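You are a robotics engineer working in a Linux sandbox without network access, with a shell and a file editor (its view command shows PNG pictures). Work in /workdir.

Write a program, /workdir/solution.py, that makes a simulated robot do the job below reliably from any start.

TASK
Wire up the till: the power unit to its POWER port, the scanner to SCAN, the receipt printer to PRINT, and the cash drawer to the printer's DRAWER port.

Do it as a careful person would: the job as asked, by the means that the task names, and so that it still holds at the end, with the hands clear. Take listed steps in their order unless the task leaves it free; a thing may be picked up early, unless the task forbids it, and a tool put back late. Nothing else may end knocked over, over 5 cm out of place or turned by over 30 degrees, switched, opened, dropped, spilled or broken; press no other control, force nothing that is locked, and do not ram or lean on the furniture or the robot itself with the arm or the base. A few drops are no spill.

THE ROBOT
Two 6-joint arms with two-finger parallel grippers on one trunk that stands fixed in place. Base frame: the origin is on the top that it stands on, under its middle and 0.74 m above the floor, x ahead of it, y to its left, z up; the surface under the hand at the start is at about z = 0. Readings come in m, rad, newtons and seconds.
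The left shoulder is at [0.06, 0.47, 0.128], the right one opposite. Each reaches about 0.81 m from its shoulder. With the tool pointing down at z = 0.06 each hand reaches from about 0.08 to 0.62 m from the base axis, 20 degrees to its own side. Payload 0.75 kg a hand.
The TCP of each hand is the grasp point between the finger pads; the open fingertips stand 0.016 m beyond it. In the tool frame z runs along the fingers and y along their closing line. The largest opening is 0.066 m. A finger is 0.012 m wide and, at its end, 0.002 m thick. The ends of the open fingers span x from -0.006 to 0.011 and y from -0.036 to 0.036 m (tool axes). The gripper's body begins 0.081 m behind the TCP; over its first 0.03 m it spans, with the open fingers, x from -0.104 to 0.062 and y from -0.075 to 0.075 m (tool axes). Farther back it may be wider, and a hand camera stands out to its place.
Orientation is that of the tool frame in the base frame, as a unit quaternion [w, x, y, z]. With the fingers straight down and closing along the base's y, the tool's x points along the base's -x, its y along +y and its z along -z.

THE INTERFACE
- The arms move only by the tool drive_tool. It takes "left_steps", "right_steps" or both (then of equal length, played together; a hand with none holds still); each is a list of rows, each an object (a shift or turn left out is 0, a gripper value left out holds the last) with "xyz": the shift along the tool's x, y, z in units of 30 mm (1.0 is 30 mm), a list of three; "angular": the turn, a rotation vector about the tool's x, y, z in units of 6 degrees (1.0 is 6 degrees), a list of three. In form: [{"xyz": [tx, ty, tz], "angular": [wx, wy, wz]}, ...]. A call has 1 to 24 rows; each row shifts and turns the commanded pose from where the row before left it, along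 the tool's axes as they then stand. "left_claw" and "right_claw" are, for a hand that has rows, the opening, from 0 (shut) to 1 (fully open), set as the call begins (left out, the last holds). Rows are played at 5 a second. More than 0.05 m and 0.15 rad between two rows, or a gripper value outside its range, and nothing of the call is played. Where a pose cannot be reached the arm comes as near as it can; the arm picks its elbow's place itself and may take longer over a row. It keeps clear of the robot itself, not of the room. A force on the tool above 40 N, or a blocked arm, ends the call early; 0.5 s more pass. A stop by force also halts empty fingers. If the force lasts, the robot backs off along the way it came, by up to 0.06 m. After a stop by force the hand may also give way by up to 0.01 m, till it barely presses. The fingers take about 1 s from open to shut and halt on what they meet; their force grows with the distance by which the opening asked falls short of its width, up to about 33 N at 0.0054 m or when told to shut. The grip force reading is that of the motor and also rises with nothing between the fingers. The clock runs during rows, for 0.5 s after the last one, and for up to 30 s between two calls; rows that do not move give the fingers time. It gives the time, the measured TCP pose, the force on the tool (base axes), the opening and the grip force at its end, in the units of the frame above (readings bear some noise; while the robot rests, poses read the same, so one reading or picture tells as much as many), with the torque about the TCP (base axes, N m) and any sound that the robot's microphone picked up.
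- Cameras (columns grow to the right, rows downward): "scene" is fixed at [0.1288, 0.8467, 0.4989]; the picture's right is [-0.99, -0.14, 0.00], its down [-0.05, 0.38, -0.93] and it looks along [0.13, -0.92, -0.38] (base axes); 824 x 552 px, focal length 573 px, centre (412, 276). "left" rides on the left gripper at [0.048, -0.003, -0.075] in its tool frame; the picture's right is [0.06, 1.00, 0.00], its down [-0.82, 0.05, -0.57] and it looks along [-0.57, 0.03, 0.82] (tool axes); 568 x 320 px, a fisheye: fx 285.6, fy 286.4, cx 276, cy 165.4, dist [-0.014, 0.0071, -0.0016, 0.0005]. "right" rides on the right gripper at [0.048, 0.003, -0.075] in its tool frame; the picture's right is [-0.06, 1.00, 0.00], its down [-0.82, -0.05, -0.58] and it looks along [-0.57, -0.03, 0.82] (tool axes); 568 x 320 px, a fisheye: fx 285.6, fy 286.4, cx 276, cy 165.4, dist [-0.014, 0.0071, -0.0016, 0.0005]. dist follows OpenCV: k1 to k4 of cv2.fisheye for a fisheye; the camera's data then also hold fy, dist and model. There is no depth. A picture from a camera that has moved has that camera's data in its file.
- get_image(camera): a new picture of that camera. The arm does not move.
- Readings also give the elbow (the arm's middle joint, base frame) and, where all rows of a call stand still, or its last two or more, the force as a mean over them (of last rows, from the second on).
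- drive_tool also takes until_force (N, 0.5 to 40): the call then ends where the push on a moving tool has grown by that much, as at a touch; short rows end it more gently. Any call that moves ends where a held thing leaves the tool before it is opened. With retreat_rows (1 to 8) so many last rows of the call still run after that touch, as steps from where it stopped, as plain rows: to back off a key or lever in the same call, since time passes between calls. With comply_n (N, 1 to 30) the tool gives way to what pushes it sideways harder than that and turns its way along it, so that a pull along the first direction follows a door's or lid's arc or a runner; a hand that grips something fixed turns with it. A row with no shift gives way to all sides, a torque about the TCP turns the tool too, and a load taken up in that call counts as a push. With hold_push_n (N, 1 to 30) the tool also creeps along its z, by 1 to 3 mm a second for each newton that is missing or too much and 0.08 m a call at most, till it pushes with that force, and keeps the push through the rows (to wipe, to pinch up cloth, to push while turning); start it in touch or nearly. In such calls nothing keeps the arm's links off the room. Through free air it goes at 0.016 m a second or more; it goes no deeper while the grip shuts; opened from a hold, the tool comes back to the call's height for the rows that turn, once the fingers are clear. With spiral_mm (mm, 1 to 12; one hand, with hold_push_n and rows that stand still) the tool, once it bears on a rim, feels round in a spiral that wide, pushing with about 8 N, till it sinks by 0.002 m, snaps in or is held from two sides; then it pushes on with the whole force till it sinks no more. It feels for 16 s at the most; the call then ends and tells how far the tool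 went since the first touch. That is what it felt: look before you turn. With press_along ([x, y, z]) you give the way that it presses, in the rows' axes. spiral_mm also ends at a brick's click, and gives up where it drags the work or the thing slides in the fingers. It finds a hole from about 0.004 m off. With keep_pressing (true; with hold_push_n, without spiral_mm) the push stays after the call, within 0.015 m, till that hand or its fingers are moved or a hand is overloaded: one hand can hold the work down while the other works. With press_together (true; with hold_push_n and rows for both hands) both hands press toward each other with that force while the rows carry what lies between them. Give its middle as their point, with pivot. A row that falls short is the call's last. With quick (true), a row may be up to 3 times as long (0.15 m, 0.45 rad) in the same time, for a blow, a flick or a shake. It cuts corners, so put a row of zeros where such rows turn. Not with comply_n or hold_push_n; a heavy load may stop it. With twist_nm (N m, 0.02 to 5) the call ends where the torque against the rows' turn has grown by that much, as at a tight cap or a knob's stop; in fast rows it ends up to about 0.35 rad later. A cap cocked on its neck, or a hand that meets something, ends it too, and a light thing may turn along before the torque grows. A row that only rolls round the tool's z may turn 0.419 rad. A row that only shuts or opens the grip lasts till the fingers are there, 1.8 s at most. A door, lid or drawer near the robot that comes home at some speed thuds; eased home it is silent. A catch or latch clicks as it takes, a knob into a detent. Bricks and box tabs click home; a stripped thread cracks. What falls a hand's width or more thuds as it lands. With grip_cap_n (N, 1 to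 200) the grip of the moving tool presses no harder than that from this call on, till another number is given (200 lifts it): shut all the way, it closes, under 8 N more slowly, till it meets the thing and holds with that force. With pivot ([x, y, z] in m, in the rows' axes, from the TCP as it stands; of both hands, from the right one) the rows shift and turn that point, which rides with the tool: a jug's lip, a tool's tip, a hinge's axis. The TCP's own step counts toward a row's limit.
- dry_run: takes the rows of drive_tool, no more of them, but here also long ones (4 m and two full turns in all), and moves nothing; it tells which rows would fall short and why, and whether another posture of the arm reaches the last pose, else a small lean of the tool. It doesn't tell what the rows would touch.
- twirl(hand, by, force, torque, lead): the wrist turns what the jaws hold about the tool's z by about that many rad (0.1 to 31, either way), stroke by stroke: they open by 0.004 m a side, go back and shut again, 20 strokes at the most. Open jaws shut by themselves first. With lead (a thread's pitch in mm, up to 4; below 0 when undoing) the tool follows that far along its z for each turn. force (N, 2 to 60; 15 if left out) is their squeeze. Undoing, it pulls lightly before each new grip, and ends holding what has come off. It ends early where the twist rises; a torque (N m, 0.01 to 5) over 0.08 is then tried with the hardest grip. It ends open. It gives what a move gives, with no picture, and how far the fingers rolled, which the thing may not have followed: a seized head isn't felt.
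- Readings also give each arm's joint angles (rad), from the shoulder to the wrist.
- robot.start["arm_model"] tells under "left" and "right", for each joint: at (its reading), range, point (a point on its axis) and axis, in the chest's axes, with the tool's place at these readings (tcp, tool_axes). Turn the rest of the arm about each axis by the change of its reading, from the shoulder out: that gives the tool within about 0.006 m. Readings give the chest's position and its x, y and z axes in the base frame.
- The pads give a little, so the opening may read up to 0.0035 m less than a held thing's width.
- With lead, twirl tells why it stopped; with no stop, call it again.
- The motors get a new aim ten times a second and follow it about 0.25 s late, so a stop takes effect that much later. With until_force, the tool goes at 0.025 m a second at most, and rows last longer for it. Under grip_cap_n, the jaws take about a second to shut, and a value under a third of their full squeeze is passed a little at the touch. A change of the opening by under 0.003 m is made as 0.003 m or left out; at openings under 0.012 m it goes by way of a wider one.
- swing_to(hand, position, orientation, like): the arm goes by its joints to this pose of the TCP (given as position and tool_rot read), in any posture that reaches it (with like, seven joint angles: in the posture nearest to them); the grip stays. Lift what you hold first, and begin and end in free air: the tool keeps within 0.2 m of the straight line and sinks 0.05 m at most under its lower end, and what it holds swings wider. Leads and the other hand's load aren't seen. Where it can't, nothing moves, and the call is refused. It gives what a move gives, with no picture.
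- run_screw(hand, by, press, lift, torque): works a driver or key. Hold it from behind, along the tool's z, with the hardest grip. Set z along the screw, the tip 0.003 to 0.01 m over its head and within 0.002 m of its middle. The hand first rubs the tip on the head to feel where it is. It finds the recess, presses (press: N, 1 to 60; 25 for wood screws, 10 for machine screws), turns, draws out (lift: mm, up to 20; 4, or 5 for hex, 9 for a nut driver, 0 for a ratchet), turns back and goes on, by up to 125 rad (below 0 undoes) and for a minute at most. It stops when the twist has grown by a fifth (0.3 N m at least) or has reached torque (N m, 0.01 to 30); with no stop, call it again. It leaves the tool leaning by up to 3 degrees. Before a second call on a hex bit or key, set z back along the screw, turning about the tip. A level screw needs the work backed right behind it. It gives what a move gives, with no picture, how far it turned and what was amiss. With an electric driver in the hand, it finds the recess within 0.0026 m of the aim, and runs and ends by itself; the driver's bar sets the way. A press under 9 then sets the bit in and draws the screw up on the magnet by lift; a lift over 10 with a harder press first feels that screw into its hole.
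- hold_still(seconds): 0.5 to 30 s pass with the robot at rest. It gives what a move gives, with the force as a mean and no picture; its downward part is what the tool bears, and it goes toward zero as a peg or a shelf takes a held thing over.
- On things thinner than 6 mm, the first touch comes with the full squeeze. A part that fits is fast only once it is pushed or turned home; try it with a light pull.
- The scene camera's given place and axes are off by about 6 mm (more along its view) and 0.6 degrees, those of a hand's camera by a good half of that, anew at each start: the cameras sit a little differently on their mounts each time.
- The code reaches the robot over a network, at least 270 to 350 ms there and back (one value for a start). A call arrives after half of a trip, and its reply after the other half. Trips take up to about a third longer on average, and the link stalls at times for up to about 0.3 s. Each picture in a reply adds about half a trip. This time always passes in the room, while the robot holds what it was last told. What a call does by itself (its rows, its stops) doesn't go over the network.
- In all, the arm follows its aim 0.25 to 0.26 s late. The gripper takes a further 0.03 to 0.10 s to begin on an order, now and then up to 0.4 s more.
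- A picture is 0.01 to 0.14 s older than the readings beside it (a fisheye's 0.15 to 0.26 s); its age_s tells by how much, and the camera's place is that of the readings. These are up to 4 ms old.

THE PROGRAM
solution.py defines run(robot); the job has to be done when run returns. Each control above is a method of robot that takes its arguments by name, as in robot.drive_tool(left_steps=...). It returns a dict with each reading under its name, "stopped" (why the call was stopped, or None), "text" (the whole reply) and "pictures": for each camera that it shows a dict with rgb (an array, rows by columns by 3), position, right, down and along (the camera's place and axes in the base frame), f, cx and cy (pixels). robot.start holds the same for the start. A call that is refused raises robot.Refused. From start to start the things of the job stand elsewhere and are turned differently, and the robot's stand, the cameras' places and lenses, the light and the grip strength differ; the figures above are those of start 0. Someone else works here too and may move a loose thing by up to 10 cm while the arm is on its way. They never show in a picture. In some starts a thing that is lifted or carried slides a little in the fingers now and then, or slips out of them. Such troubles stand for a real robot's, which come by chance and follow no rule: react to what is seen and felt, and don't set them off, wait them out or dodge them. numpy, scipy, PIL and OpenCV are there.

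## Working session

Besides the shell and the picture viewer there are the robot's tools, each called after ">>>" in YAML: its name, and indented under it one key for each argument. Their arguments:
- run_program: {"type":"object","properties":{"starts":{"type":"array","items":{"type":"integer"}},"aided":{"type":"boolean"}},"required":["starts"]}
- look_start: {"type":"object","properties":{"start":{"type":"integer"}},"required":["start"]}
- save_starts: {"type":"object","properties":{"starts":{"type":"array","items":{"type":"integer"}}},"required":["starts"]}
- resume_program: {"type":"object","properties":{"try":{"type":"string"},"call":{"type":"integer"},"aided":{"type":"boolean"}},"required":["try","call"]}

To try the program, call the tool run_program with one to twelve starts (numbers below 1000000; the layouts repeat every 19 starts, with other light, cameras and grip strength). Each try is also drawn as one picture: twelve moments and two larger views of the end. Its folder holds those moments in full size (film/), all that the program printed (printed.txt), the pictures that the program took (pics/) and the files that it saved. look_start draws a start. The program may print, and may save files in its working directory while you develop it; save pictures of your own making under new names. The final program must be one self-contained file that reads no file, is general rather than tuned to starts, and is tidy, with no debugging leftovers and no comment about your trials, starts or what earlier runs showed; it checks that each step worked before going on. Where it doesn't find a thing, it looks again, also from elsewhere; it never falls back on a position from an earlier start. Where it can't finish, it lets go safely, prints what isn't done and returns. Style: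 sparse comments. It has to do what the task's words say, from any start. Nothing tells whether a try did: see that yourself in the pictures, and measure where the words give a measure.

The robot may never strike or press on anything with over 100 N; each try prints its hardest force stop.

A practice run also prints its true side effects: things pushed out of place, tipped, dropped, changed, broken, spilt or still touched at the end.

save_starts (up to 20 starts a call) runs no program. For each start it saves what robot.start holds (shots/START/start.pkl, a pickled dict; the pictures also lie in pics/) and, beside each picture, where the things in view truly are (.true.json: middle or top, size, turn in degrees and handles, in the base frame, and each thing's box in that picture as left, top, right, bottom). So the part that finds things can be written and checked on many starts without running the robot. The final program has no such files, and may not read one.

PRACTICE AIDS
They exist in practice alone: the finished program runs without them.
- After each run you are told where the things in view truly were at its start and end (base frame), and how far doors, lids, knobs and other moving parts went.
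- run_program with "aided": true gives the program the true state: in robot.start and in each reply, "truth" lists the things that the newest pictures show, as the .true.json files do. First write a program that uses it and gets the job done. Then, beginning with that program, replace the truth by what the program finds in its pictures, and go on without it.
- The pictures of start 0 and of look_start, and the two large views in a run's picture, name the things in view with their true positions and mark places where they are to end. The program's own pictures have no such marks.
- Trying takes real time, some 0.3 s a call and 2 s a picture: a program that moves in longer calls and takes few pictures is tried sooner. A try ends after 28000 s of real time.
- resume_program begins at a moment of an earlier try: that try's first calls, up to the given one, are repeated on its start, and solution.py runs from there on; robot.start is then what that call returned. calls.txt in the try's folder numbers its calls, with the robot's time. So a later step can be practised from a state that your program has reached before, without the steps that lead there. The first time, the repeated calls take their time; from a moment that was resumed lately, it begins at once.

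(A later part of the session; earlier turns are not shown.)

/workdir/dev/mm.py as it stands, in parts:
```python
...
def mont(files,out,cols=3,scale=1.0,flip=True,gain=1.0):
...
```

View /workdir/view/a.jpg

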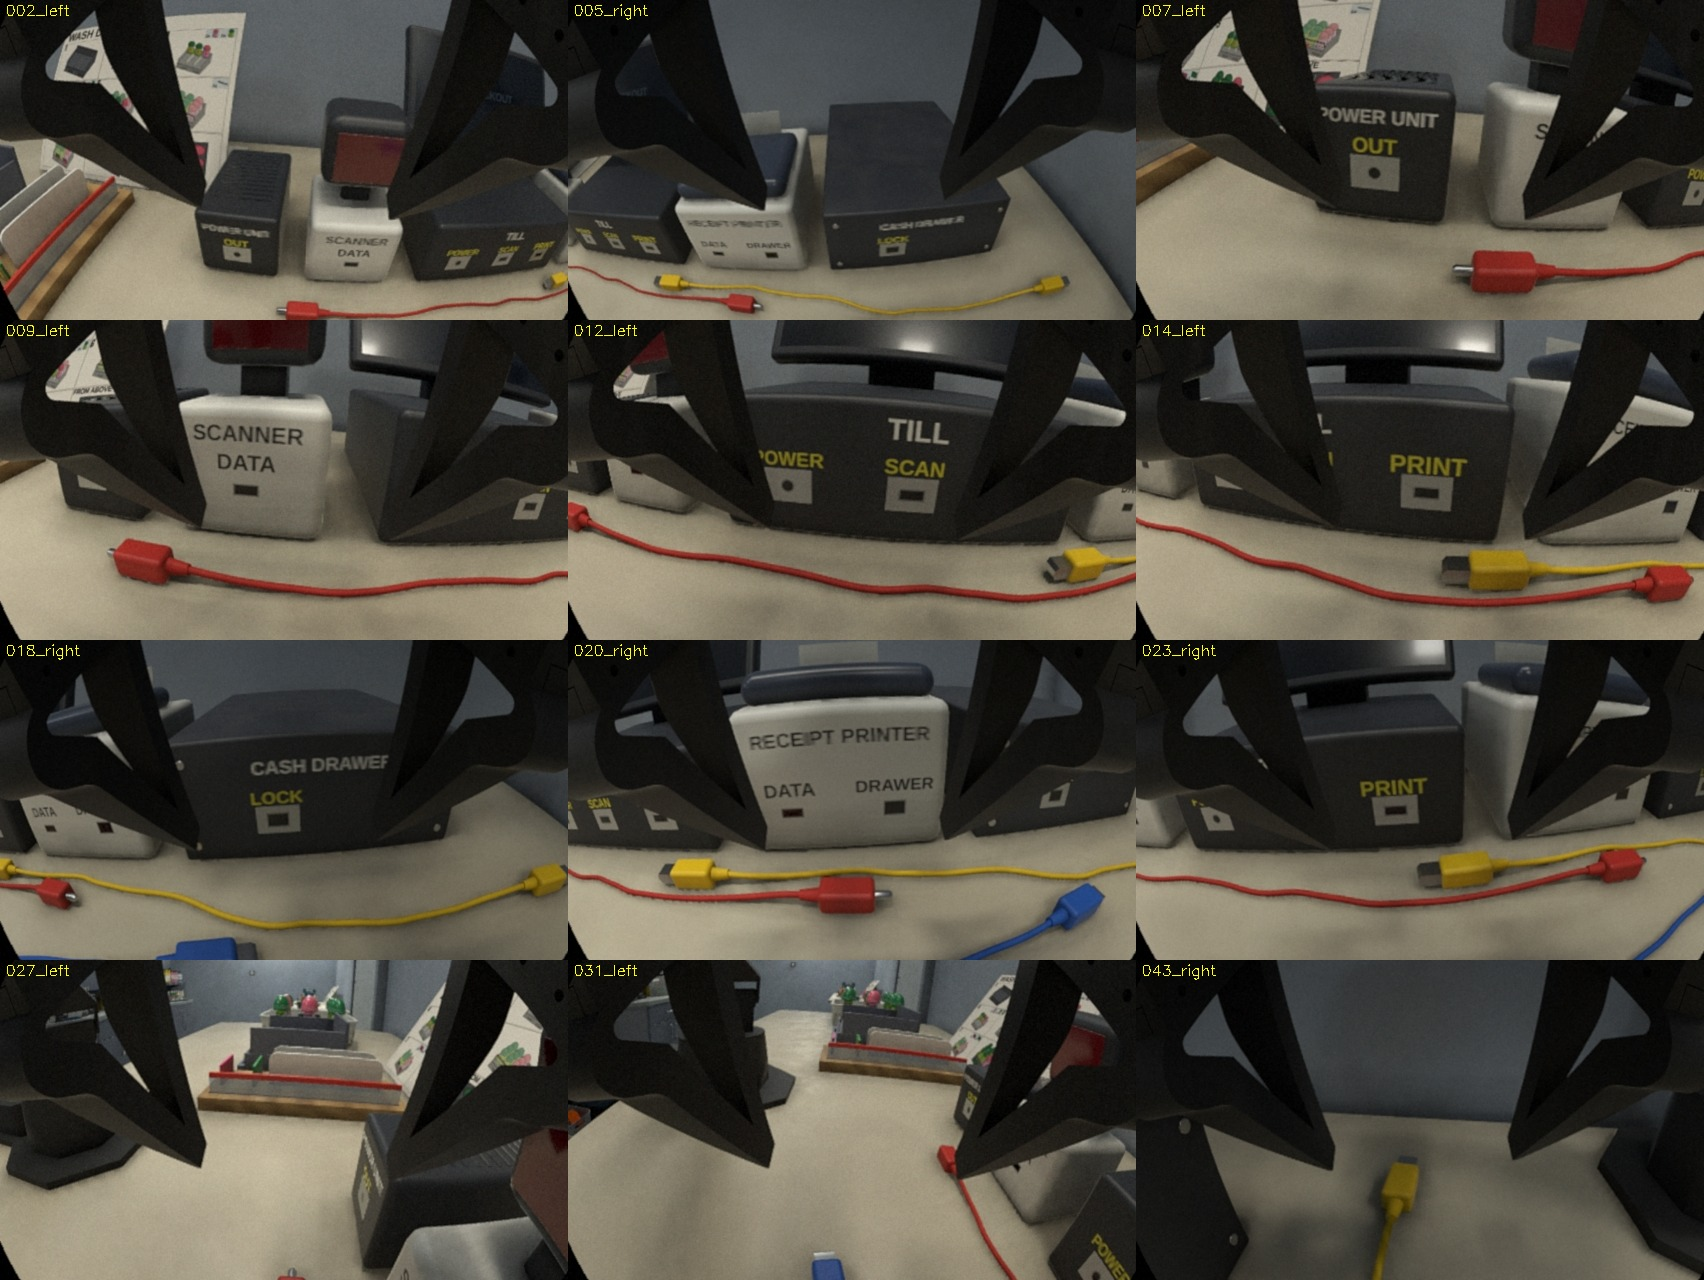

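```bash
cd /workdir; cat > dev/kin.py <<'E'
import numpy as np, pickle
from scipy.spatial.transform import Rotation as Rot
SIDE={'left':-1,'right':1}
def rx(a): c,s=np.cos(a),np.sin(a); return np.array([[1,0,0],[0,c,-s],[0,s,c]])
def ry(a): c,s=np.cos(a),np.sin(a); return np.array([[c,0,s],[0,1,0],[-s,0,c]])
def rz(a): c,s=np.cos(a),np.sin(a); return np.array([[c,-s,0],[s,c,0],[0,0,1]])
def T(R=np.eye(3),p=(0,0,0)):
    M=np.eye(4); M[:3,:3]=R; M[:3,3]=p; return M
inv=np.linalg.inv
UP=np.array([0.05955,0,0.3]); FORE=0.3; HAND=0.1997
def shoulder(h): return np.array([0.06,-0.47*SIDE[h],0.128])
def fk(h,q,full=False):
    s=SIDE[h]; A=rz(s*q[0]); e=shoulder(h)+A@ry(q[1])@UP; B=A@ry(q[1]+q[2]); w=e+B[:,2]*FORE
    R=B@rz(s*q[3])@ry(q[4])@rz(s*q[5]); M=T(R,w+HAND*R[:,2])
    return (M,e,w) if full else M
def ik(h,M):
    s=SIDE[h]; w=M[:3,3]-HAND*M[:3,2]-shoulder(h); az=np.arctan2(w[1],w[0]); r=np.hypot(w[0],w[1]); d=np.linalg.norm(w); L=np.linalg.norm(UP)
    c=(L*L+d*d-FORE**2)/(2*L*d)
    if abs(c)>1: return None
    a=np.arctan2(r,w[2])-np.arccos(c); q1=a-np.arctan2(UP[0],UP[2])
    f=np.arctan2(r-L*np.sin(a),w[2]-L*np.cos(a))
    W=(rz(az)@ry(f)).T@M[:3,:3]
    return np.array([s*az,q1,f-q1,s*np.arctan2(W[1,2],W[0,2]),np.arccos(np.clip(W[2,2],-1,1)),s*np.arctan2(W[2,1],-W[2,0])])
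def pose(r,h):
    q=r[h+'_tool_rot']; return T(Rot.from_quat([q[1],q[2],q[3],q[0]]).as_matrix(),r[h+'_position'])
def joints(r,h): return np.delete(np.array(r[h+'_joint angles']),2)
def tool(p,yaw=0,tilt=0,roll=0):
    return T(rz(np.radians(yaw))@rx(np.radians(roll))@ry(-np.radians(tilt))@np.diag([-1.,1,-1]),p)
def rows(A,B,step=0.03,ang=0.12,n=None):
    rv=Rot.from_matrix(A[:3,:3].T@B[:3,:3]).as_rotvec(); d=B[:3,3]-A[:3,3]
    n=n or int(max(1,np.ceil(np.linalg.norm(d)/step),np.ceil(np.linalg.norm(rv)/ang)))
    out=[];R=A[:3,:3]
    for i in range(n):
        out.append({'xyz':list(R.T@d/n/0.03),'angular':list(rv/n/np.radians(6))})
        R=R@Rot.from_rotvec(rv/n).as_matrix()
    return out
def campose(p):
    R=np.array([p['right'],p['down'],p['along']]).T; u,_,v=np.linalg.svd(R); return T(u@v,p['position'])
def project(p,X):
    X=np.asarray(X,float)
    if 'dist' not in p: return np.stack([p['cx']+p['f']*X[...,0]/X[...,2],p['cy']+p['f']*X[...,1]/X[...,2]],-1)
    r=np.hypot(X[...,0],X[...,1])+1e-12; t=np.arctan2(r,X[...,2]); k=p['dist']; t2=t*t
    s=t*(1+t2*(k[0]+t2*(k[1]+t2*(k[2]+t2*k[3]))))/r
    return np.stack([p['cx']+p['f']*s*X[...,0],p['cy']+p['fy']*s*X[...,1]],-1)
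def rays(p,uv):
    uv=np.asarray(uv,float); x=(uv[...,0]-p['cx'])/p['f']; y=(uv[...,1]-p['cy'])/p.get('fy',p['f'])
    if 'dist' not in p: return np.stack([x,y,np.ones_like(x)],-1)
    d=np.hypot(x,y)+1e-12; t=d; k=p['dist']
    for _ in range(5): t2=t*t; t=d/(1+t2*(k[0]+t2*(k[1]+t2*(k[2]+t2*k[3]))))
    return np.stack([np.sin(t)*x/d,np.sin(t)*y/d,np.cos(t)],-1)
def ap(M,X): return np.asarray(X,float)@M[:3,:3].T+M[:3,3]
def delta(v): return T(Rot.from_rotvec(v[3:6]).as_matrix(),v[:3])
def undelta(M): return np.r_[M[:3,3],Rot.from_matrix(M[:3,:3]).as_rotvec()]
class Exp:
    def __init__(s,robot):
        s.robot=robot; s.r=robot.start; s.cmd={h:pose(s.r,h) for h in SIDE}; s.log=[]; s.moves=[]
    def drive(s,h,rw,target=None,**k):
        r=s.robot.drive_tool(**{h+'_steps':rw},**k); s.r=r
        if target is not None: s.cmd[h]=target
        if r['stopped'] and 'measured one' in r['stopped']:
            for g in SIDE: s.cmd[g]=pose(r,g)
        s.moves.append(dict(h=h,cmd=s.cmd[h].copy(),r={a:b for a,b in r.items() if a!='pictures'}))
        if r['stopped']: print('STOP',r['stopped'])
        return r
    def go(s,h,M,step=0.03,n=None,wait=0,quiet=False,**k):
        r=s.drive(h,rows(s.cmd[h],M,step,n=n)+[{'xyz':[0,0,0]}]*wait,M,**k)
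        if not quiet:
            q=ik(h,M)
            print(h,np.round(M[:3,3],4),'err',np.round(1000*(pose(r,h)-M)[:3,3],1),'dq',np.round(1000*(joints(r,h)-q)).astype(int),'F',r[h+'_ft_force'],'gap',r[h+'_finger_gap'],r['time'])
        return r
    def snap(s,c,tag=''):
        r=s.robot.get_image(camera=c); s.log.append(dict(cam=c,pic=r['pictures'][c],truth=r.get('truth'),r={a:b for a,b in s.r.items() if a!='pictures'},cmd={h:m.copy() for h,m in s.cmd.items()},tag=tag)); return r
    def save(s): pickle.dump(dict(log=s.log,moves=s.moves),open('log.pkl','wb'))
if __name__=='__main__':
    for s in (0,4,5):
        d=pickle.load(open(f'/workdir/shots/{s}/start.pkl','rb'))
        for h in SIDE:
            M=pose(d,h); print(np.round(undelta(inv(M)@fk(h,joints(d,h))),4), np.round(ik(h,M)-joints(d,h),4), np.round(undelta(inv(M)@campose(d['pictures'][h])),4))
E
python3 dev/kin.py
cat > solution.py <<'E'
import sys; sys.path.insert(0,'/workdir/dev')
from kin import *
def run(robot):
    E=Exp(robot); X=0.385
    E.go('right',tool([0.30,-0.3,0.2],0,0))
    E.go('left',tool([0.28,0.3,0.2],0,20))
    for h,ys in (('left',(0.37,0.27,0.14,0.07,0.0)),('right',(-0.36,-0.17,-0.05,0.02))):
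        for i,y in enumerate(ys):
            for dx,z,yaw,tilt in ((0.14,0.07,0,35),(0.04,0.05,0,40),(0.08,0.06,15*(-1)**i,40)):
                E.go(h,tool([X-dx,y,z],yaw,tilt),wait=1); E.snap(h,'face')
        y=0.1 if h=='left' else -0.17
        for d in [(0,0,0),(0,2,0),(0,4,0),(0,8,0),(0,12,0),(0,10,0),(0,8,0),(0,4,0),(0,0,0),(0,0,2),(0,0,6),(0,0,4),(0,0,0),(4,0,0),(8,0,0),(4,0,0)]:
            E.go(h,tool(np.array([X-0.06,y,0.05])+np.array(d)/1000,0,40),wait=1); E.snap(h,'hyst')
        E.go(h,tool([0.28,0.3*-SIDE[h],0.2],0,0))
    E.go('right',tool([0.25,-0.12,0.16],90,45))
    for yaw in (0,-45,-90):
        E.go('left',tool([0.25,0.05,0.08],yaw,0)); E.snap('right','hand'); E.snap('scene','hand')
    E.go('left',tool([0.25,0.05,0.08],-90,0),left_claw=0.26,wait=4); E.snap('right','hand'); E.snap('left','hand')
    E.save()
E
```

```text
[ 0.0002 -0.0001  0.0001 -0.0008  0.0018  0.001 ] [ 0.0001 -0.0012  0.0014 -0.0013 -0.0018  0.0005] [ 0.0486 -0.0022 -0.0738 -0.4889 -0.4616  1.4599]
[ 0.      0.0002  0.0004 -0.0015  0.0007 -0.    ] [ 0.0003  0.0015 -0.004  -0.0016  0.0034 -0.0005] [ 0.0478  0.0022 -0.0753 -0.4702 -0.4994  1.576 ]
[ 0.0001 -0.0001 -0.0002  0.      0.0014  0.0013] [-0.0005 -0.0008  0.0013 -0.0001 -0.0019  0.0008] [ 0.0486 -0.0033 -0.0741 -0.4895 -0.4615  1.4588]
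[-0.0001  0.0001 -0.0001  0.0002  0.     -0.002 ] [ 0.0001 -0.0009  0.0016  0.0001 -0.0009  0.0021] [ 0.0475  0.0028 -0.0753 -0.4689 -0.4987  1.573 ]
[-0.0003  0.0002 -0.0002  0.0004  0.0003 -0.001 ] [ 0.001  -0.0004  0.0015 -0.0006 -0.001  -0.0002] [ 0.0481 -0.0018 -0.0738 -0.4925 -0.463   1.4573]
[ 0.      0.      0.0001 -0.0001 -0.0006 -0.0014] [ 0.      0.0005 -0.0007 -0.0001  0.0008  0.0014] [ 0.0485  0.002  -0.0753 -0.4719 -0.5     1.5729]
```

>>> run_program:
  starts: [0,18]
  aided: true

```text
start 0: the program ran to its end; ended at 147 s after 135 calls; force stops 0; side effects: none; picture: runs/004_start0/film.png
truly, at the start (base frame, m): red lead middle [0.338, 0.09, 0.003]; red plug middle [0.338, 0.315, 0.008], turned 0.0 degrees; red plug middle [0.332, -0.134, 0.008], turned 176.0 degrees; yellow lead middle [0.334, -0.257, 0.003]; yellow plug middle [0.35, -0.033, 0.008], turned 3.0 degrees; yellow plug middle [0.309, -0.481, 0.008], turned 175.0 degrees; blue lead middle [0.259, -0.041, 0.003]; blue plug middle [0.224, 0.18, 0.008], turned 9.0 degrees; blue plug middle [0.295, -0.262, 0.008], turned -171.0 degrees; black lead middle [0.178, -0.15, 0.003]; black plug middle [0.15, 0.072, 0.008], turned 7.0 degrees; black plug middle [0.206, -0.372, 0.008], turned -173.0 degrees
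truly, at the end (base frame, m): red lead middle [0.338, 0.09, 0.003]; red plug middle [0.338, 0.315, 0.008], turned 0.0 degrees; red plug middle [0.332, -0.134, 0.008], turned 176.0 degrees; yellow lead middle [0.334, -0.257, 0.003]; yellow plug middle [0.35, -0.033, 0.008], turned 3.0 degrees; yellow plug middle [0.309, -0.481, 0.008], turned 175.0 degrees; blue lead middle [0.259, -0.041, 0.003]; blue plug middle [0.224, 0.18, 0.008], turned 9.0 degrees; blue plug middle [0.295, -0.262, 0.008], turned -171.0 degrees; black lead middle [0.178, -0.15, 0.003]; black plug middle [0.15, 0.072, 0.008], turned 7.0 degrees; black plug middle [0.206, -0.372, 0.008], turned -173.0 degrees
F [-2.4, -7.9, -0.3] gap 0.0661 98.0
right [ 0.325 -0.17   0.05 ] err [0.7 5.1 2.2] dq [  5   7 -19  11   9 -21] F [1.8, 3.5, -1.8] gap 0.0661 100.9
right [ 0.325 -0.168  0.05 ] err [0.6 3.  2.2] dq [  2   3 -12   8   7 -20] F [1.1, 2.7, -1.7] gap 0.0661 102.7
right [ 0.325 -0.166  0.05 ] err [0.7 0.6 2.5] dq [  0  -2  -5   7   5 -18] F [-0.5, -2.1, -2.0] gap 0.0661 104.4
right [ 0.325 -0.162  0.05 ] err [0.6 0.6 4.9] dq [  1 -10  -3   5   6 -15] F [-1.6, -4.1, 1.3] gap 0.0661 106.1
right [ 0.325 -0.158  0.05 ] err [ 1.  -0.3  4.3] dq [ -3 -10  -1   1   4 -11] F [-0.9, -4.7, 0.4] gap 0.0661 107.8
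right [ 0.325 -0.16   0.05 ] err [0.9 2.3 4.5] dq [  1  -6 -10   6   7 -13] F [-0.1, 0.3, -0.7] gap 0.0661 109.5
right [ 0.325 -0.162  0.05 ] err [0.9 4.4 4.5] dq [  4  -1 -17   9  10 -15] F [0.9, 2.4, 0.6] gap 0.0661 111.2
right [ 0.325 -0.166  0.05 ] err [-0.8  5.6  1.7] dq [  9   6 -18   9   9 -18] F [1.1, 4.3, -1.0] gap 0.0661 113.0
right [ 0.325 -0.17   0.05 ] err [-0.4  6.   1.5] dq [  9   8 -19   9   7 -21] F [1.9, 3.4, -1.9] gap 0.0661 114.7
right [ 0.325 -0.17   0.052] err [-0.2  6.   1.4] dq [  9   6 -17   3   4 -13] F [1.1, 3.9, -2.5] gap 0.0661 116.4
right [ 0.325 -0.17   0.056] err [-0.6  4.3  0.3] dq [  7   8 -12   5   4 -13] F [1.1, 1.7, -2.3] gap 0.0661 118.2
right [ 0.325 -0.17   0.054] err [-0.4  4.3  2.6] dq [  7   3 -14   8   7 -19] F [1.1, 1.5, 0.6] gap 0.0661 120.0
right [ 0.325 -0.17   0.05 ] err [0.2 5.8 7.1] dq [  7  -7 -18  11   9 -21] F [-0.1, 0.5, 0.5] gap 0.0661 121.7
right [ 0.329 -0.17   0.05 ] err [-1.3  4.4  7. ] dq [  9 -11 -11  12   9 -13] F [-2.6, -1.3, 1.3] gap 0.0661 123.4
right [ 0.333 -0.17   0.05 ] err [-1.8  2.3  5. ] dq [  7 -12  -5  11   7 -13] F [-2.7, -2.7, 0.3] gap 0.0661 125.1
right [ 0.329 -0.17   0.05 ] err [2.1 2.3 5.3] dq [ -3  -8 -12  10   4 -24] F [-0.1, -0.9, 0.2] gap 0.0661 126.9
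right [ 0.28 -0.3   0.2 ] err [-0.2  2.1 -1.8] dq [ 5  9 -1  2  0 -5] F [0.1, -0.8, -3.8] gap 0.0661 129.6
right [ 0.25 -0.12  0.16] err [-2.4 -0.9  3.9] dq [  2 -13  -3 -12  12   5] F [-2.0, -2.2, 0.4] gap 0.0661 133.4
left [0.25 0.05 0.08] err [ 1.1  3.5 -0.7] dq [-3 -5  9 -3  1 -3] F [-2.1, 4.0, 0.1] gap 0.0661 136.3
left [0.25 0.05 0.08] err [ 2.   1.7 -0.8] dq [-3  4 -2 -5  6  9] F [-1.5, 5.4, -0.8] gap 0.0661 139.5
left [0.25 0.05 0.08] err [ 2.8  1.5 -1. ] dq [ -3   6  -5 -10   6   8] F [-0.8, 1.8, 1.1] gap 0.0661 142.9
left [0.25 0.05 0.08] err [ 3.3  1.4 -1. ] dq [ -3   6  -5 -12   4   6] F [-0.6, 3.2, 0.0] gap 0.0175 146.3

start 18: the program ran to its end; ended at 154 s after 135 calls; force stops 0; side effects: none; picture: runs/004_start18/film.png
truly, at the start (base frame, m): red lead middle [0.307, 0.089, 0.004]; red plug middle [0.287, 0.311, 0.008], turned -6.0 degrees; red plug middle [0.354, -0.129, 0.008], turned -176.0 degrees; yellow lead middle [0.361, -0.259, 0.003]; yellow plug middle [0.358, -0.033, 0.008], turned 1.0 degrees; yellow plug middle [0.364, -0.485, 0.008], turned -179.0 degrees; blue lead middle [0.324, 0.097, 0.003]; blue plug middle [0.347, 0.317, 0.008], turned 0.0 degrees; blue plug middle [0.31, -0.124, 0.008], turned -171.0 degrees; black lead middle [0.321, -0.13, 0.004]; black plug middle [0.346, 0.093, 0.008], turned -6.0 degrees; black plug middle [0.294, -0.353, 0.008], turned 172.0 degrees
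truly, at the end (base frame, m): red lead middle [0.307, 0.089, 0.004]; red plug middle [0.287, 0.311, 0.008], turned -6.0 degrees; red plug middle [0.354, -0.129, 0.008], turned -176.0 degrees; yellow lead middle [0.361, -0.259, 0.003]; yellow plug middle [0.358, -0.033, 0.008], turned 1.0 degrees; yellow plug middle [0.364, -0.485, 0.008], turned -179.0 degrees; blue lead middle [0.324, 0.097, 0.003]; blue plug middle [0.347, 0.317, 0.008], turned 0.0 degrees; blue plug middle [0.31, -0.124, 0.008], turned -171.0 degrees; black lead middle [0.321, -0.13, 0.004]; black plug middle [0.346, 0.093, 0.008], turned -6.0 degrees; black plug middle [0.294, -0.353, 0.008], turned 172.0 degrees
.305 0.02  0.06 ] err [ 3.1 -2.5 -1.6] dq [ -7   4  -2   0   6 -19] F [-1.0, -7.5, 1.3] gap 0.0661 102.4
right [ 0.325 -0.17   0.05 ] err [-0.8  0.7 -3.7] dq [ 5 12 -2 -3  2 -2] F [1.7, 4.0, -1.6] gap 0.0661 105.4
right [ 0.325 -0.168  0.05 ] err [-0.6 -1.7 -3.5] dq [ 1  6  7 -8 -2 -1] F [-0.1, 1.2, -1.8] gap 0.0661 107.3
right [ 0.325 -0.166  0.05 ] err [-0.6 -3.7 -3. ] dq [-1  1 12 -7 -2  1] F [-0.2, -2.1, -1.7] gap 0.0661 109.2
right [ 0.325 -0.162  0.05 ] err [ 0.9 -4.1  0.2] dq [-6 -6 10 -5 -2  4] F [-1.4, -3.6, 0.1] gap 0.0661 110.9
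right [ 0.325 -0.158  0.05 ] err [ 2.5 -4.3 -0.1] dq [-10  -5  10  -6  -3   6] F [-1.4, -4.6, -0.3] gap 0.0661 112.7
right [ 0.325 -0.16   0.05 ] err [ 2.2 -2.   0. ] dq [-8  1  1 -3  2  4] F [0.2, -0.2, -0.5] gap 0.0661 114.5
right [ 0.325 -0.162  0.05 ] err [ 2.  -0.4 -0.9] dq [-5  6 -4 -2  1  0] F [0.3, 3.0, -0.7] gap 0.0661 116.3
right [ 0.325 -0.166  0.05 ] err [ 0.5  1.  -3.4] dq [ 0 13 -7 -2  2 -3] F [0.9, 4.9, -1.1] gap 0.0661 118.2
right [ 0.325 -0.17   0.05 ] err [-0.1  1.2 -3.5] dq [ 4 14 -5 -3  0 -6] F [1.8, 5.1, -1.1] gap 0.0661 120.1
right [ 0.325 -0.17   0.052] err [-0.2  1.2 -3.7] dq [ 4 13 -3 -5 -1  2] F [0.6, 3.5, -2.8] gap 0.0661 121.9
right [ 0.325 -0.17   0.056] err [-0.8 -0.2 -5.2] dq [ 2 13  2 -4 -1  4] F [0.1, 1.9, -3.1] gap 0.0661 123.7
right [ 0.325 -0.17   0.054] err [-0.5 -0.2 -2.8] dq [ 2  8  0 -1  2 -4] F [0.4, 2.3, -0.7] gap 0.0661 125.5
right [ 0.325 -0.17   0.05 ] err [0.6 1.6 2.2] dq [ 2 -2 -4 -1  2 -6] F [0.2, 2.4, 0.8] gap 0.0661 127.3
right [ 0.329 -0.17   0.05 ] err [-1.4  0.4  1.4] dq [ 6 -4  3  0  2  2] F [-1.7, -1.7, 1.1] gap 0.0661 129.2
right [ 0.333 -0.17   0.05 ] err [-1.8 -1.  -0.4] dq [ 4 -3  8 -3  0  4] F [-2.7, -3.8, 1.0] gap 0.0661 131.1
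right [ 0.329 -0.17   0.05 ] err [ 2.6 -1.8  0.4] dq [-6  1  0 -5 -1 -5] F [0.0, -1.3, 1.1] gap 0.0661 133.0
right [ 0.28 -0.3   0.2 ] err [-1.5  0.6 -5.5] dq [ 7 11  9 -2 -3  2] F [-0.4, 0.5, -2.2] gap 0.0661 135.9
right [ 0.25 -0.12  0.16] err [-1.9 -1.7  0.2] dq [ 1 -8  6 -3  3 -3] F [-2.9, -1.3, 1.1] gap 0.0661 139.8
left [0.25 0.05 0.08] err [ 0.3  3.2 -0.9] dq [ 1 -3  9 -9  3 -1] F [-2.8, 5.9, 0.5] gap 0.0661 142.6
left [0.25 0.05 0.08] err [ 1.6  0.7 -0.8] dq [  1   4  -3 -10   3  11] F [0.1, 1.4, 0.1] gap 0.0661 146.0
left [0.25 0.05 0.08] err [ 1.7  0.9 -0.8] dq [  1   6  -3 -12   4  10] F [-1.4, 4.3, -0.3] gap 0.0661 149.5
left [0.25 0.05 0.08] err [ 2.3  0.2 -1.2] dq [  1   6  -5 -12   1   4] F [-0.6, 0.0, 0.3] gap 0.0176 153.1
```

```bash
cd /workdir; ls runs; cat runs/004_start0/printed.txt
```

```text
002_start1
003_start0
004_start0
004_start18
right [ 0.3 -0.3  0.2] err [ 1.1  2.  -0.8] dq [-2  8 -4  7 -3  2] F [4.5, 2.9, 1.0] gap 0.0661 2.3
left [0.28 0.3  0.2 ] err [-1.6 -1.8  0. ] dq [-1  0 -2 15  0 -5] F [1.9, -3.5, 2.3] gap 0.0661 4.7
left [0.245 0.37  0.07 ] err [ 0.9 -3.   2.4] dq [-1 -3 -9 12  0 -5] F [1.4, -1.5, 1.7] gap 0.0661 7.0
left [0.345 0.37  0.05 ] err [-4.3 -0.2 -0.1] dq [ -1 -17  10  32 -12 -28] F [-3.0, 0.9, 0.4] gap 0.0661 9.3
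left [0.305 0.37  0.06 ] err [-1.6  0.1 -1.6] dq [ 1 -1  6  1 -7  1] F [0.0, 1.6, -1.4] gap 0.0661 11.4
left [0.245 0.27  0.07 ] err [-0.4  2.6  1.9] dq [  2 -14   7   1   7   5] F [-0.8, 2.2, 0.5] gap 0.0661 13.8
left [0.345 0.27  0.05 ] err [-3.8  1.7  1.1] dq [  5 -17  12   8   0  -8] F [-2.4, 2.9, 0.8] gap 0.0661 16.1
left [0.305 0.27  0.06 ] err [ 0.2 -0.4  0.5] dq [ 1  1 -1  1  0  5] F [3.3, -3.6, -0.4] gap 0.0661 18.3
left [0.245 0.14  0.07 ] err [-2.   3.4  1.8] dq [  5 -15  16  -2  -1   1] F [-1.5, 4.5, 0.3] gap 0.0661 20.8
left [0.345 0.14  0.05 ] err [-2.7  1.9  0.6] dq [ 3 -8  9  4  3  4] F [-1.1, 4.3, 0.8] gap 0.0661 23.1
left [0.305 0.14  0.06 ] err [0.7 2.5 1.6] dq [ -5 -10   7   1  -3 -13] F [-1.4, 4.6, 0.4] gap 0.0661 25.2
left [0.245 0.07  0.07 ] err [0.7 3.8 1.8] dq [  0 -11  13  -7   1  12] F [-0.7, 4.8, 0.3] gap 0.0661 27.5
left [0.345 0.07  0.05 ] err [-1.1  2.9  0.8] dq [-1 -8  7  6  3 -5] F [-2.1, 4.4, 0.3] gap 0.0661 29.8
left [0.305 0.07  0.06 ] err [ 1.8  0.7 -4.3] dq [ -2  15 -11   9  11  -3] F [1.4, -3.8, -1.8] gap 0.0661 32.0
left [0.245 0.    0.07 ] err [0.5 2.9 0.7] dq [  2  -8  14 -10  -1  -1] F [-0.3, 5.7, 0.3] gap 0.0661 34.4
left [0.345 0.    0.05 ] err [-1.4  1.7  1.9] dq [ 2 -4 -2  7 14 -4] F [-2.1, 5.8, 1.1] gap 0.0661 36.7
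left [0.305 0.    0.06 ] err [0.8 1.8 2. ] dq [ -3  -7   6   2   3 -10] F [-1.5, 7.1, -0.4] gap 0.0661 38.9
left [0.325 0.1   0.05 ] err [ 0.3 -1.2 -4.9] dq [ 1 17 -9  6  3  2] F [1.4, -4.8, -2.0] gap 0.0661 41.2
left [0.325 0.102 0.05 ] err [-0.7 -1.3 -4.4] dq [ 3 14 -9  4  2  0] F [0.9, -4.3, -1.2] gap 0.0661 42.9
left [0.325 0.104 0.05 ] err [-0.9 -1.9 -4.3] dq [ 3 14 -8  4  2 -2] F [1.3, -4.1, -2.1] gap 0.0661 44.6
left [0.325 0.108 0.05 ] err [-1.4 -1.9 -4.7] dq [ 5 15 -8  4  2 -1] F [0.9, -4.0, -1.7] gap 0.0661 46.3
left [0.325 0.112 0.05 ] err [-1.8 -2.1 -4.3] dq [ 7 14 -7  3  3  0] F [2.3, -5.4, -2.1] gap 0.0661 48.0
left [0.325 0.11  0.05 ] err [-1.7  0.1 -4.2] dq [ 5 10  1  1 -2  2] F [0.9, -2.7, -1.6] gap 0.0661 49.8
left [0.325 0.108 0.05 ] err [-1.7  1.7 -3.5] dq [ 1  3  8 -2 -1  4] F [-0.7, 2.6, -1.4] gap 0.0661 51.6
left [0.325 0.104 0.05 ] err [-0.2  2.6  0.3] dq [-2 -7 10  0  0  4] F [-0.5, 3.7, -0.4] gap 0.0661 53.4
left [0.325 0.1   0.05 ] err [0.5 3.  1.4] dq [-4 -9  8  2  1  2] F [-1.5, 5.1, 0.8] gap 0.0661 55.1
left [0.325 0.1   0.052] err [ 0.2  3.3 -0.9] dq [-4 -3  8  2  0  1] F [-0.9, 3.9, -0.1] gap 0.0661 57.0
left [0.325 0.1   0.056] err [-0.1  4.3 -5. ] dq [-2  5 10  1 -1  3] F [-0.5, 1.1, -1.7] gap 0.0661 58.8
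left [0.325 0.1   0.054] err [ 0.   3.8 -2.7] dq [-2  1  7  5  3 -3] F [0.0, 1.3, -1.6] gap 0.0661 60.5
left [0.325 0.1   0.05 ] err [0.5 1.8 2.1] dq [-2 -7  3  6  3 -8] F [-0.3, 3.5, 1.4] gap 0.0661 62.2
left [0.329 0.1   0.05 ] err [-2.3  1.9  0.7] dq [ 3 -8  9  4  1  1] F [-1.7, 4.3, 1.3] gap 0.0661 63.9
left [0.333 0.1   0.05 ] err [-2.9  1.5  0.8] dq [ 5 -8  8  4  3  3] F [-1.6, 3.7, 1.1] gap 0.0661 65.7
left [0.329 0.1   0.05 ] err [0.7 1.2 0.9] dq [-4 -4  2  4  0 -6] F [-0.4, 1.3, 0.2] gap 0.0661 67.4
left [0.28 0.3  0.2 ] err [-2.7  0.7 -4.5] dq [ 2  0 16  2 -5  3] F [-0.6, 0.1, -2.4] gap 0.0661 70.5
STOP stopped in row 5 (right hand): the arm was blocked (upper arm on something outside); the commanded pose is now the measured one
right [ 0.245 -0.36   0.07 ] err [30.1 29.7 66.9] dq [-289  139 -456  599  317 -733] F [-1.8, -2.3, -2.4] gap 0.0661 72.4
right [ 0.345 -0.36   0.05 ] err [3.3 8.  6.6] dq [  9 -10 -17  23  -9 -24] F [0.2, 1.0, 1.0] gap 0.0661 74.8
right [ 0.305 -0.36   0.06 ] err [3.2 7.1 4.2] dq [ 14   5 -20  29   0 -23] F [1.6, 2.0, -1.1] gap 0.0661 76.9
right [ 0.245 -0.17   0.07 ] err [ 1.1 -2.1  4. ] dq [ -3 -19  11  -7  -3 -14] F [-1.2, -4.7, 0.1] gap 0.0661 79.8
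right [ 0.345 -0.17   0.05 ] err [-2.2  0.5  4.7] dq [  3 -17   5  10  -1 -18] F [-2.3, -3.0, 1.3] gap 0.0661 82.1
right [ 0.305 -0.17   0.06 ] err [2.  0.5 4.7] dq [ -4 -11  -4   0   1 -20] F [-0.5, -4.7, 0.2] gap 0.0661 84.2
right [ 0.245 -0.05   0.07 ] err [1.  0.9 3.7] dq [ 0 -5 -4 -4  5 -4] F [-0.2, -5.3, -0.2] gap 0.0661 86.7
right [ 0.345 -0.05   0.05 ] err [-1.4  0.5  5.7] dq [  2 -13   1   0   3 -12] F [-2.4, -4.5, 0.1] gap 0.0661 89.1
right [ 0.305 -0.05   0.06 ] err [ 2.2  1.8 -1.3] dq [ -3  14 -16   8   8 -10] F [0.9, 4.4, -2.2] gap 0.0661 91.2
right [0.245 0.02  0.07 ] err [0.7 0.  4.2] dq [  3  -3  -6 -12  11 -16] F [-0.4, -6.7, 0.7] gap 0.0661 93.5
right [0.345 0.02  0.05 ] err [-3.   0.6  3.1] dq [ 8 -4 -1 -1 11 -5] F [-2.9, -7.0, 0.5] gap 0.0661 95.9
right [0.305 0.02  0.06 ] err [0.  1.3 4.9] dq [  2  -3 -10  -2   7 -18] F [-2.4, -7.9, -0.3] gap 0.0661 98.0
right [ 0.325 -0.17   0.05 ] err [0.7 5.1 2.2] dq [  5   7 -19  11   9 -21] F [1.8, 3.5, -1.8] gap 0.0661 100.9
right [ 0.325 -0.168  0.05 ] err [0.6 3.  2.2] dq [  2   3 -12   8   7 -20] F [1.1, 2.7, -1.7] gap 0.0661 102.7
right [ 0.325 -0.166  0.05 ] err [0.7 0.6 2.5] dq [  0  -2  -5   7   5 -18] F [-0.5, -2.1, -2.0] gap 0.0661 104.4
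right [ 0.325 -0.162  0.05 ] err [0.6 0.6 4.9] dq [  1 -10  -3   5   6 -15] F [-1.6, -4.1, 1.3] gap 0.0661 106.1
right [ 0.325 -0.158  0.05 ] err [ 1.  -0.3  4.3] dq [ -3 -10  -1   1   4 -11] F [-0.9, -4.7, 0.4] gap 0.0661 107.8
right [ 0.325 -0.16   0.05 ] err [0.9 2.3 4.5] dq [  1  -6 -10   6   7 -13] F [-0.1, 0.3, -0.7] gap 0.0661 109.5
right [ 0.325 -0.162  0.05 ] err [0.9 4.4 4.5] dq [  4  -1 -17   9  10 -15] F [0.9, 2.4, 0.6] gap 0.0661 111.2
right [ 0.325 -0.166  0.05 ] err [-0.8  5.6  1.7] dq [  9   6 -18   9   9 -18] F [1.1, 4.3, -1.0] gap 0.0661 113.0
right [ 0.325 -0.17   0.05 ] err [-0.4  6.   1.5] dq [  9   8 -19   9   7 -21] F [1.9, 3.4, -1.9] gap 0.0661 114.7
right [ 0.325 -0.17   0.052] err [-0.2  6.   1.4] dq [  9   6 -17   3   4 -13] F [1.1, 3.9, -2.5] gap 0.0661 116.4
right [ 0.325 -0.17   0.056] err [-0.6  4.3  0.3] dq [  7   8 -12   5   4 -13] F [1.1, 1.7, -2.3] gap 0.0661 118.2
right [ 0.325 -0.17   0.054] err [-0.4  4.3  2.6] dq [  7   3 -14   8   7 -19] F [1.1, 1.5, 0.6] gap 0.0661 120.0
right [ 0.325 -0.17   0.05 ] err [0.2 5.8 7.1] dq [  7  -7 -18  11   9 -21] F [-0.1, 0.5, 0.5] gap 0.0661 121.7
right [ 0.329 -0.17   0.05 ] err [-1.3  4.4  7. ] dq [  9 -11 -11  12   9 -13] F [-2.6, -1.3, 1.3] gap 0.0661 123.4
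right [ 0.333 -0.17   0.05 ] err [-1.8  2.3  5. ] dq [  7 -12  -5  11   7 -13] F [-2.7, -2.7, 0.3] gap 0.0661 125.1
right [ 0.329 -0.17   0.05 ] err [2.1 2.3 5.3] dq [ -3  -8 -12  10   4 -24] F [-0.1, -0.9, 0.2] gap 0.0661 126.9
right [ 0.28 -0.3   0.2 ] err [-0.2  2.1 -1.8] dq [ 5  9 -1  2  0 -5] F [0.1, -0.8, -3.8] gap 0.0661 129.6
right [ 0.25 -0.12  0.16] err [-2.4 -0.9  3.9] dq [  2 -13  -3 -12  12   5] F [-2.0, -2.2, 0.4] gap 0.0661 133.4
left [0.25 0.05 0.08] err [ 1.1  3.5 -0.7] dq [-3 -5  9 -3  1 -3] F [-2.1, 4.0, 0.1] gap 0.0661 136.3
left [0.25 0.05 0.08] err [ 2.   1.7 -0.8] dq [-3  4 -2 -5  6  9] F [-1.5, 5.4, -0.8] gap 0.0661 139.5
left [0.25 0.05 0.08] err [ 2.8  1.5 -1. ] dq [ -3   6  -5 -10   6   8] F [-0.8, 1.8, 1.1] gap 0.0661 142.9
left [0.25 0.05 0.08] err [ 3.3  1.4 -1. ] dq [ -3   6  -5 -12   4   6] F [-0.6, 3.2, 0.0] gap 0.0175 146.3
```

```bash
cd /workdir; cat > dev/v1.py <<'E'
import sys; sys.path.insert(0,'/workdir/dev')
from kin import *; from mm import mont; import cv2
np.set_printoptions(suppress=True,precision=4,linewidth=160)
D=pickle.load(open('runs/004_start0/log.pkl','rb'))
for m in D['moves']:
    if m['r']['stopped']: print(m['r']['right_elbow'],m['r']['right_joint angles'])
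D2=pickle.load(open('runs/004_start18/log.pkl','rb'))
for m in D2['moves']:
    if m['r']['stopped']: print(m['r']['right_elbow'],m['r']['right_joint angles'])
L=[l for l in D['log'] if l['tag']=='hand']
ims=[]
for l in L:
    im=l['pic']['rgb'][...,::-1].copy()
    if l['cam']=='scene':
        im=cv2.resize(im[160:320,270:554],(568,320),interpolation=cv2.INTER_CUBIC)[::-1,::-1]
    ims.append(im)
mont(ims+[ims[0]*0],'view/a.jpg',3,1,gain=1.6)
E
python3 dev/v1.py
```

```text
[0.0078, -0.5151, 0.4261] [0.712, -0.422, 0.0, 2.32, -0.201, 1.056, 0.824]
[0.0111, -0.511, 0.4272] [0.702, -0.405, 0.0, 2.335, -0.215, 1.038, 0.831]
```

View /workdir/view/a.jpg

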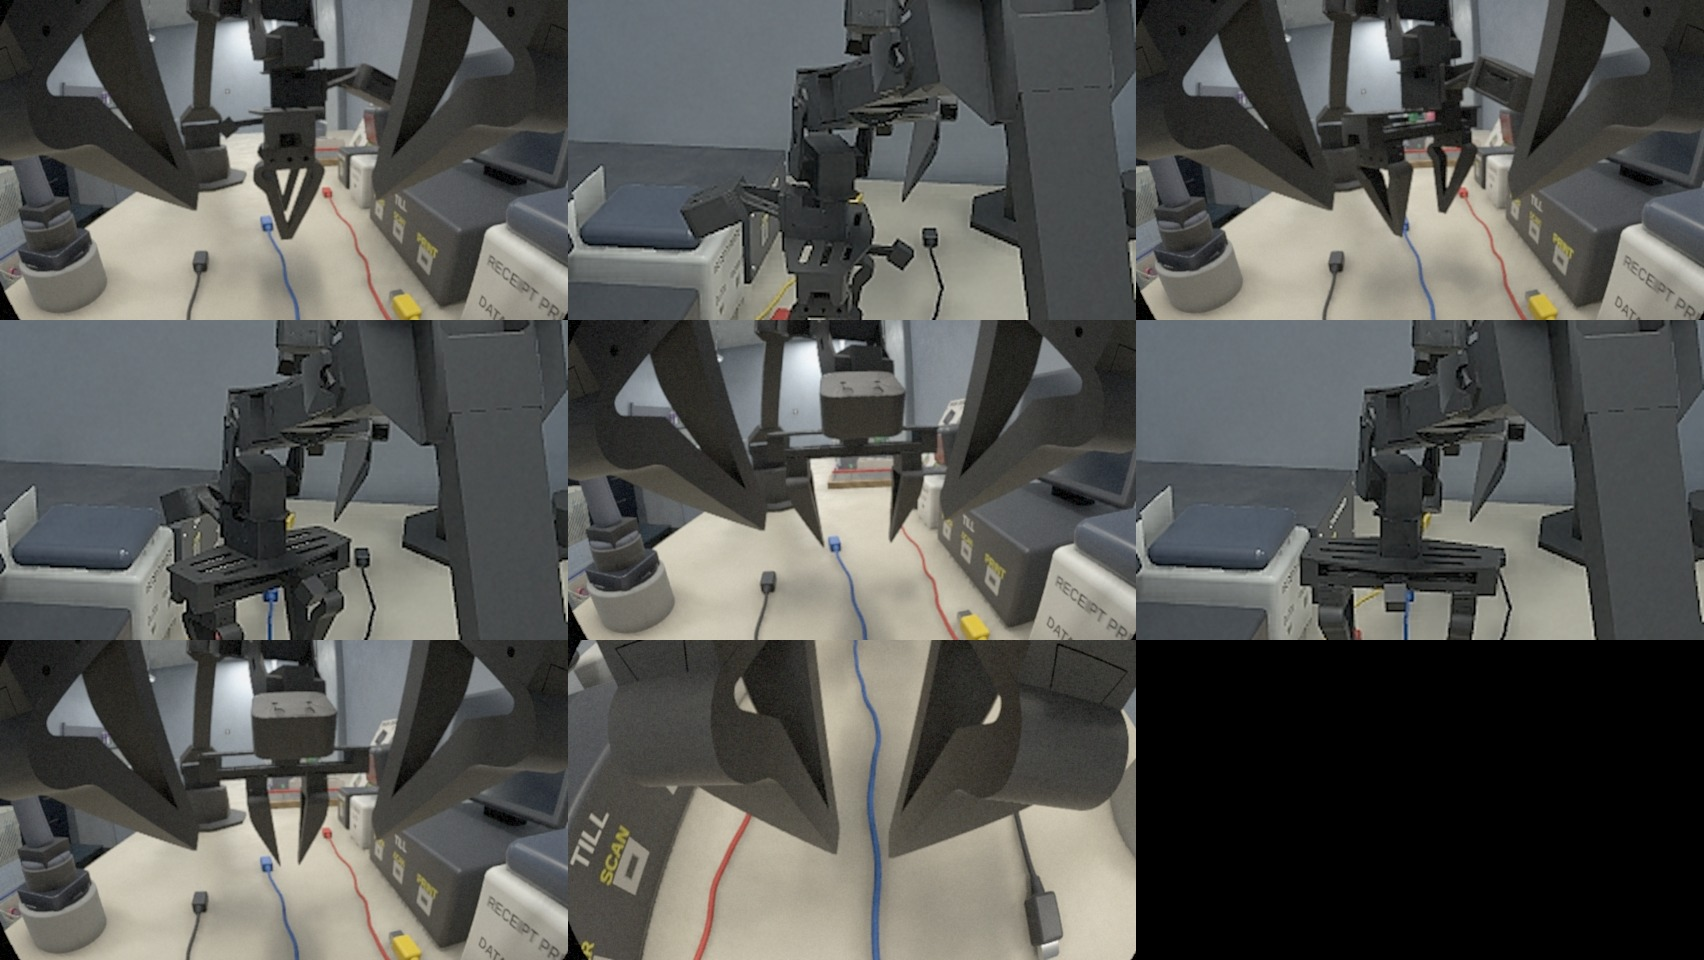

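```bash
cd /workdir; cat > dev/v2.py <<'E'
import sys; sys.path.insert(0,'/workdir/dev')
from kin import *; from mm import mont; import cv2
np.set_printoptions(suppress=True,precision=4,linewidth=160)
D=pickle.load(open('runs/004_start0/log.pkl','rb'))
L=[l for l in D['log'] if l['tag']=='face']
def rect(p,C,x,y0,y1,z0=-0.02,z1=0.13,res=0.0006):
    Z,Y=np.meshgrid(np.arange(z1,z0,-res),np.arange(y1,y0,-res),indexing='ij')
    uv=project(p,ap(inv(C),np.stack([np.full_like(Z,x),Y,Z],-1))).astype('f4')
    im=cv2.remap(p['rgb'][...,::-1],uv[...,0],uv[...,1],cv2.INTER_CUBIC)
    for y in np.arange(-0.6,0.6,0.05):
        c=int(round((y1-y)/res)); cv2.line(im,(c,0),(c,10),(0,255,255)); cv2.putText(im,f'{y:.2f}',(c,22),0,0.4,(0,255,255))
    for z in np.arange(0,0.12,0.02):
        r=int(round((z1-z)/res)); cv2.line(im,(0,r),(15,r),(0,255,0))
    return im
ims=[]
for i in (0,1,3,6,7,9,12,13,15,16,18,19):
    l=L[i]; y=round(l['cmd'][l['cam']][1,3],2)
    ims.append(rect(l['pic'],campose(l['pic']),0.385,y-0.15,y+0.15)[:249,:499])
mont(ims,'view/a.jpg',3,1,flip=False,gain=1.3)
E
python3 dev/v2.py
```

```text
(no output)
```

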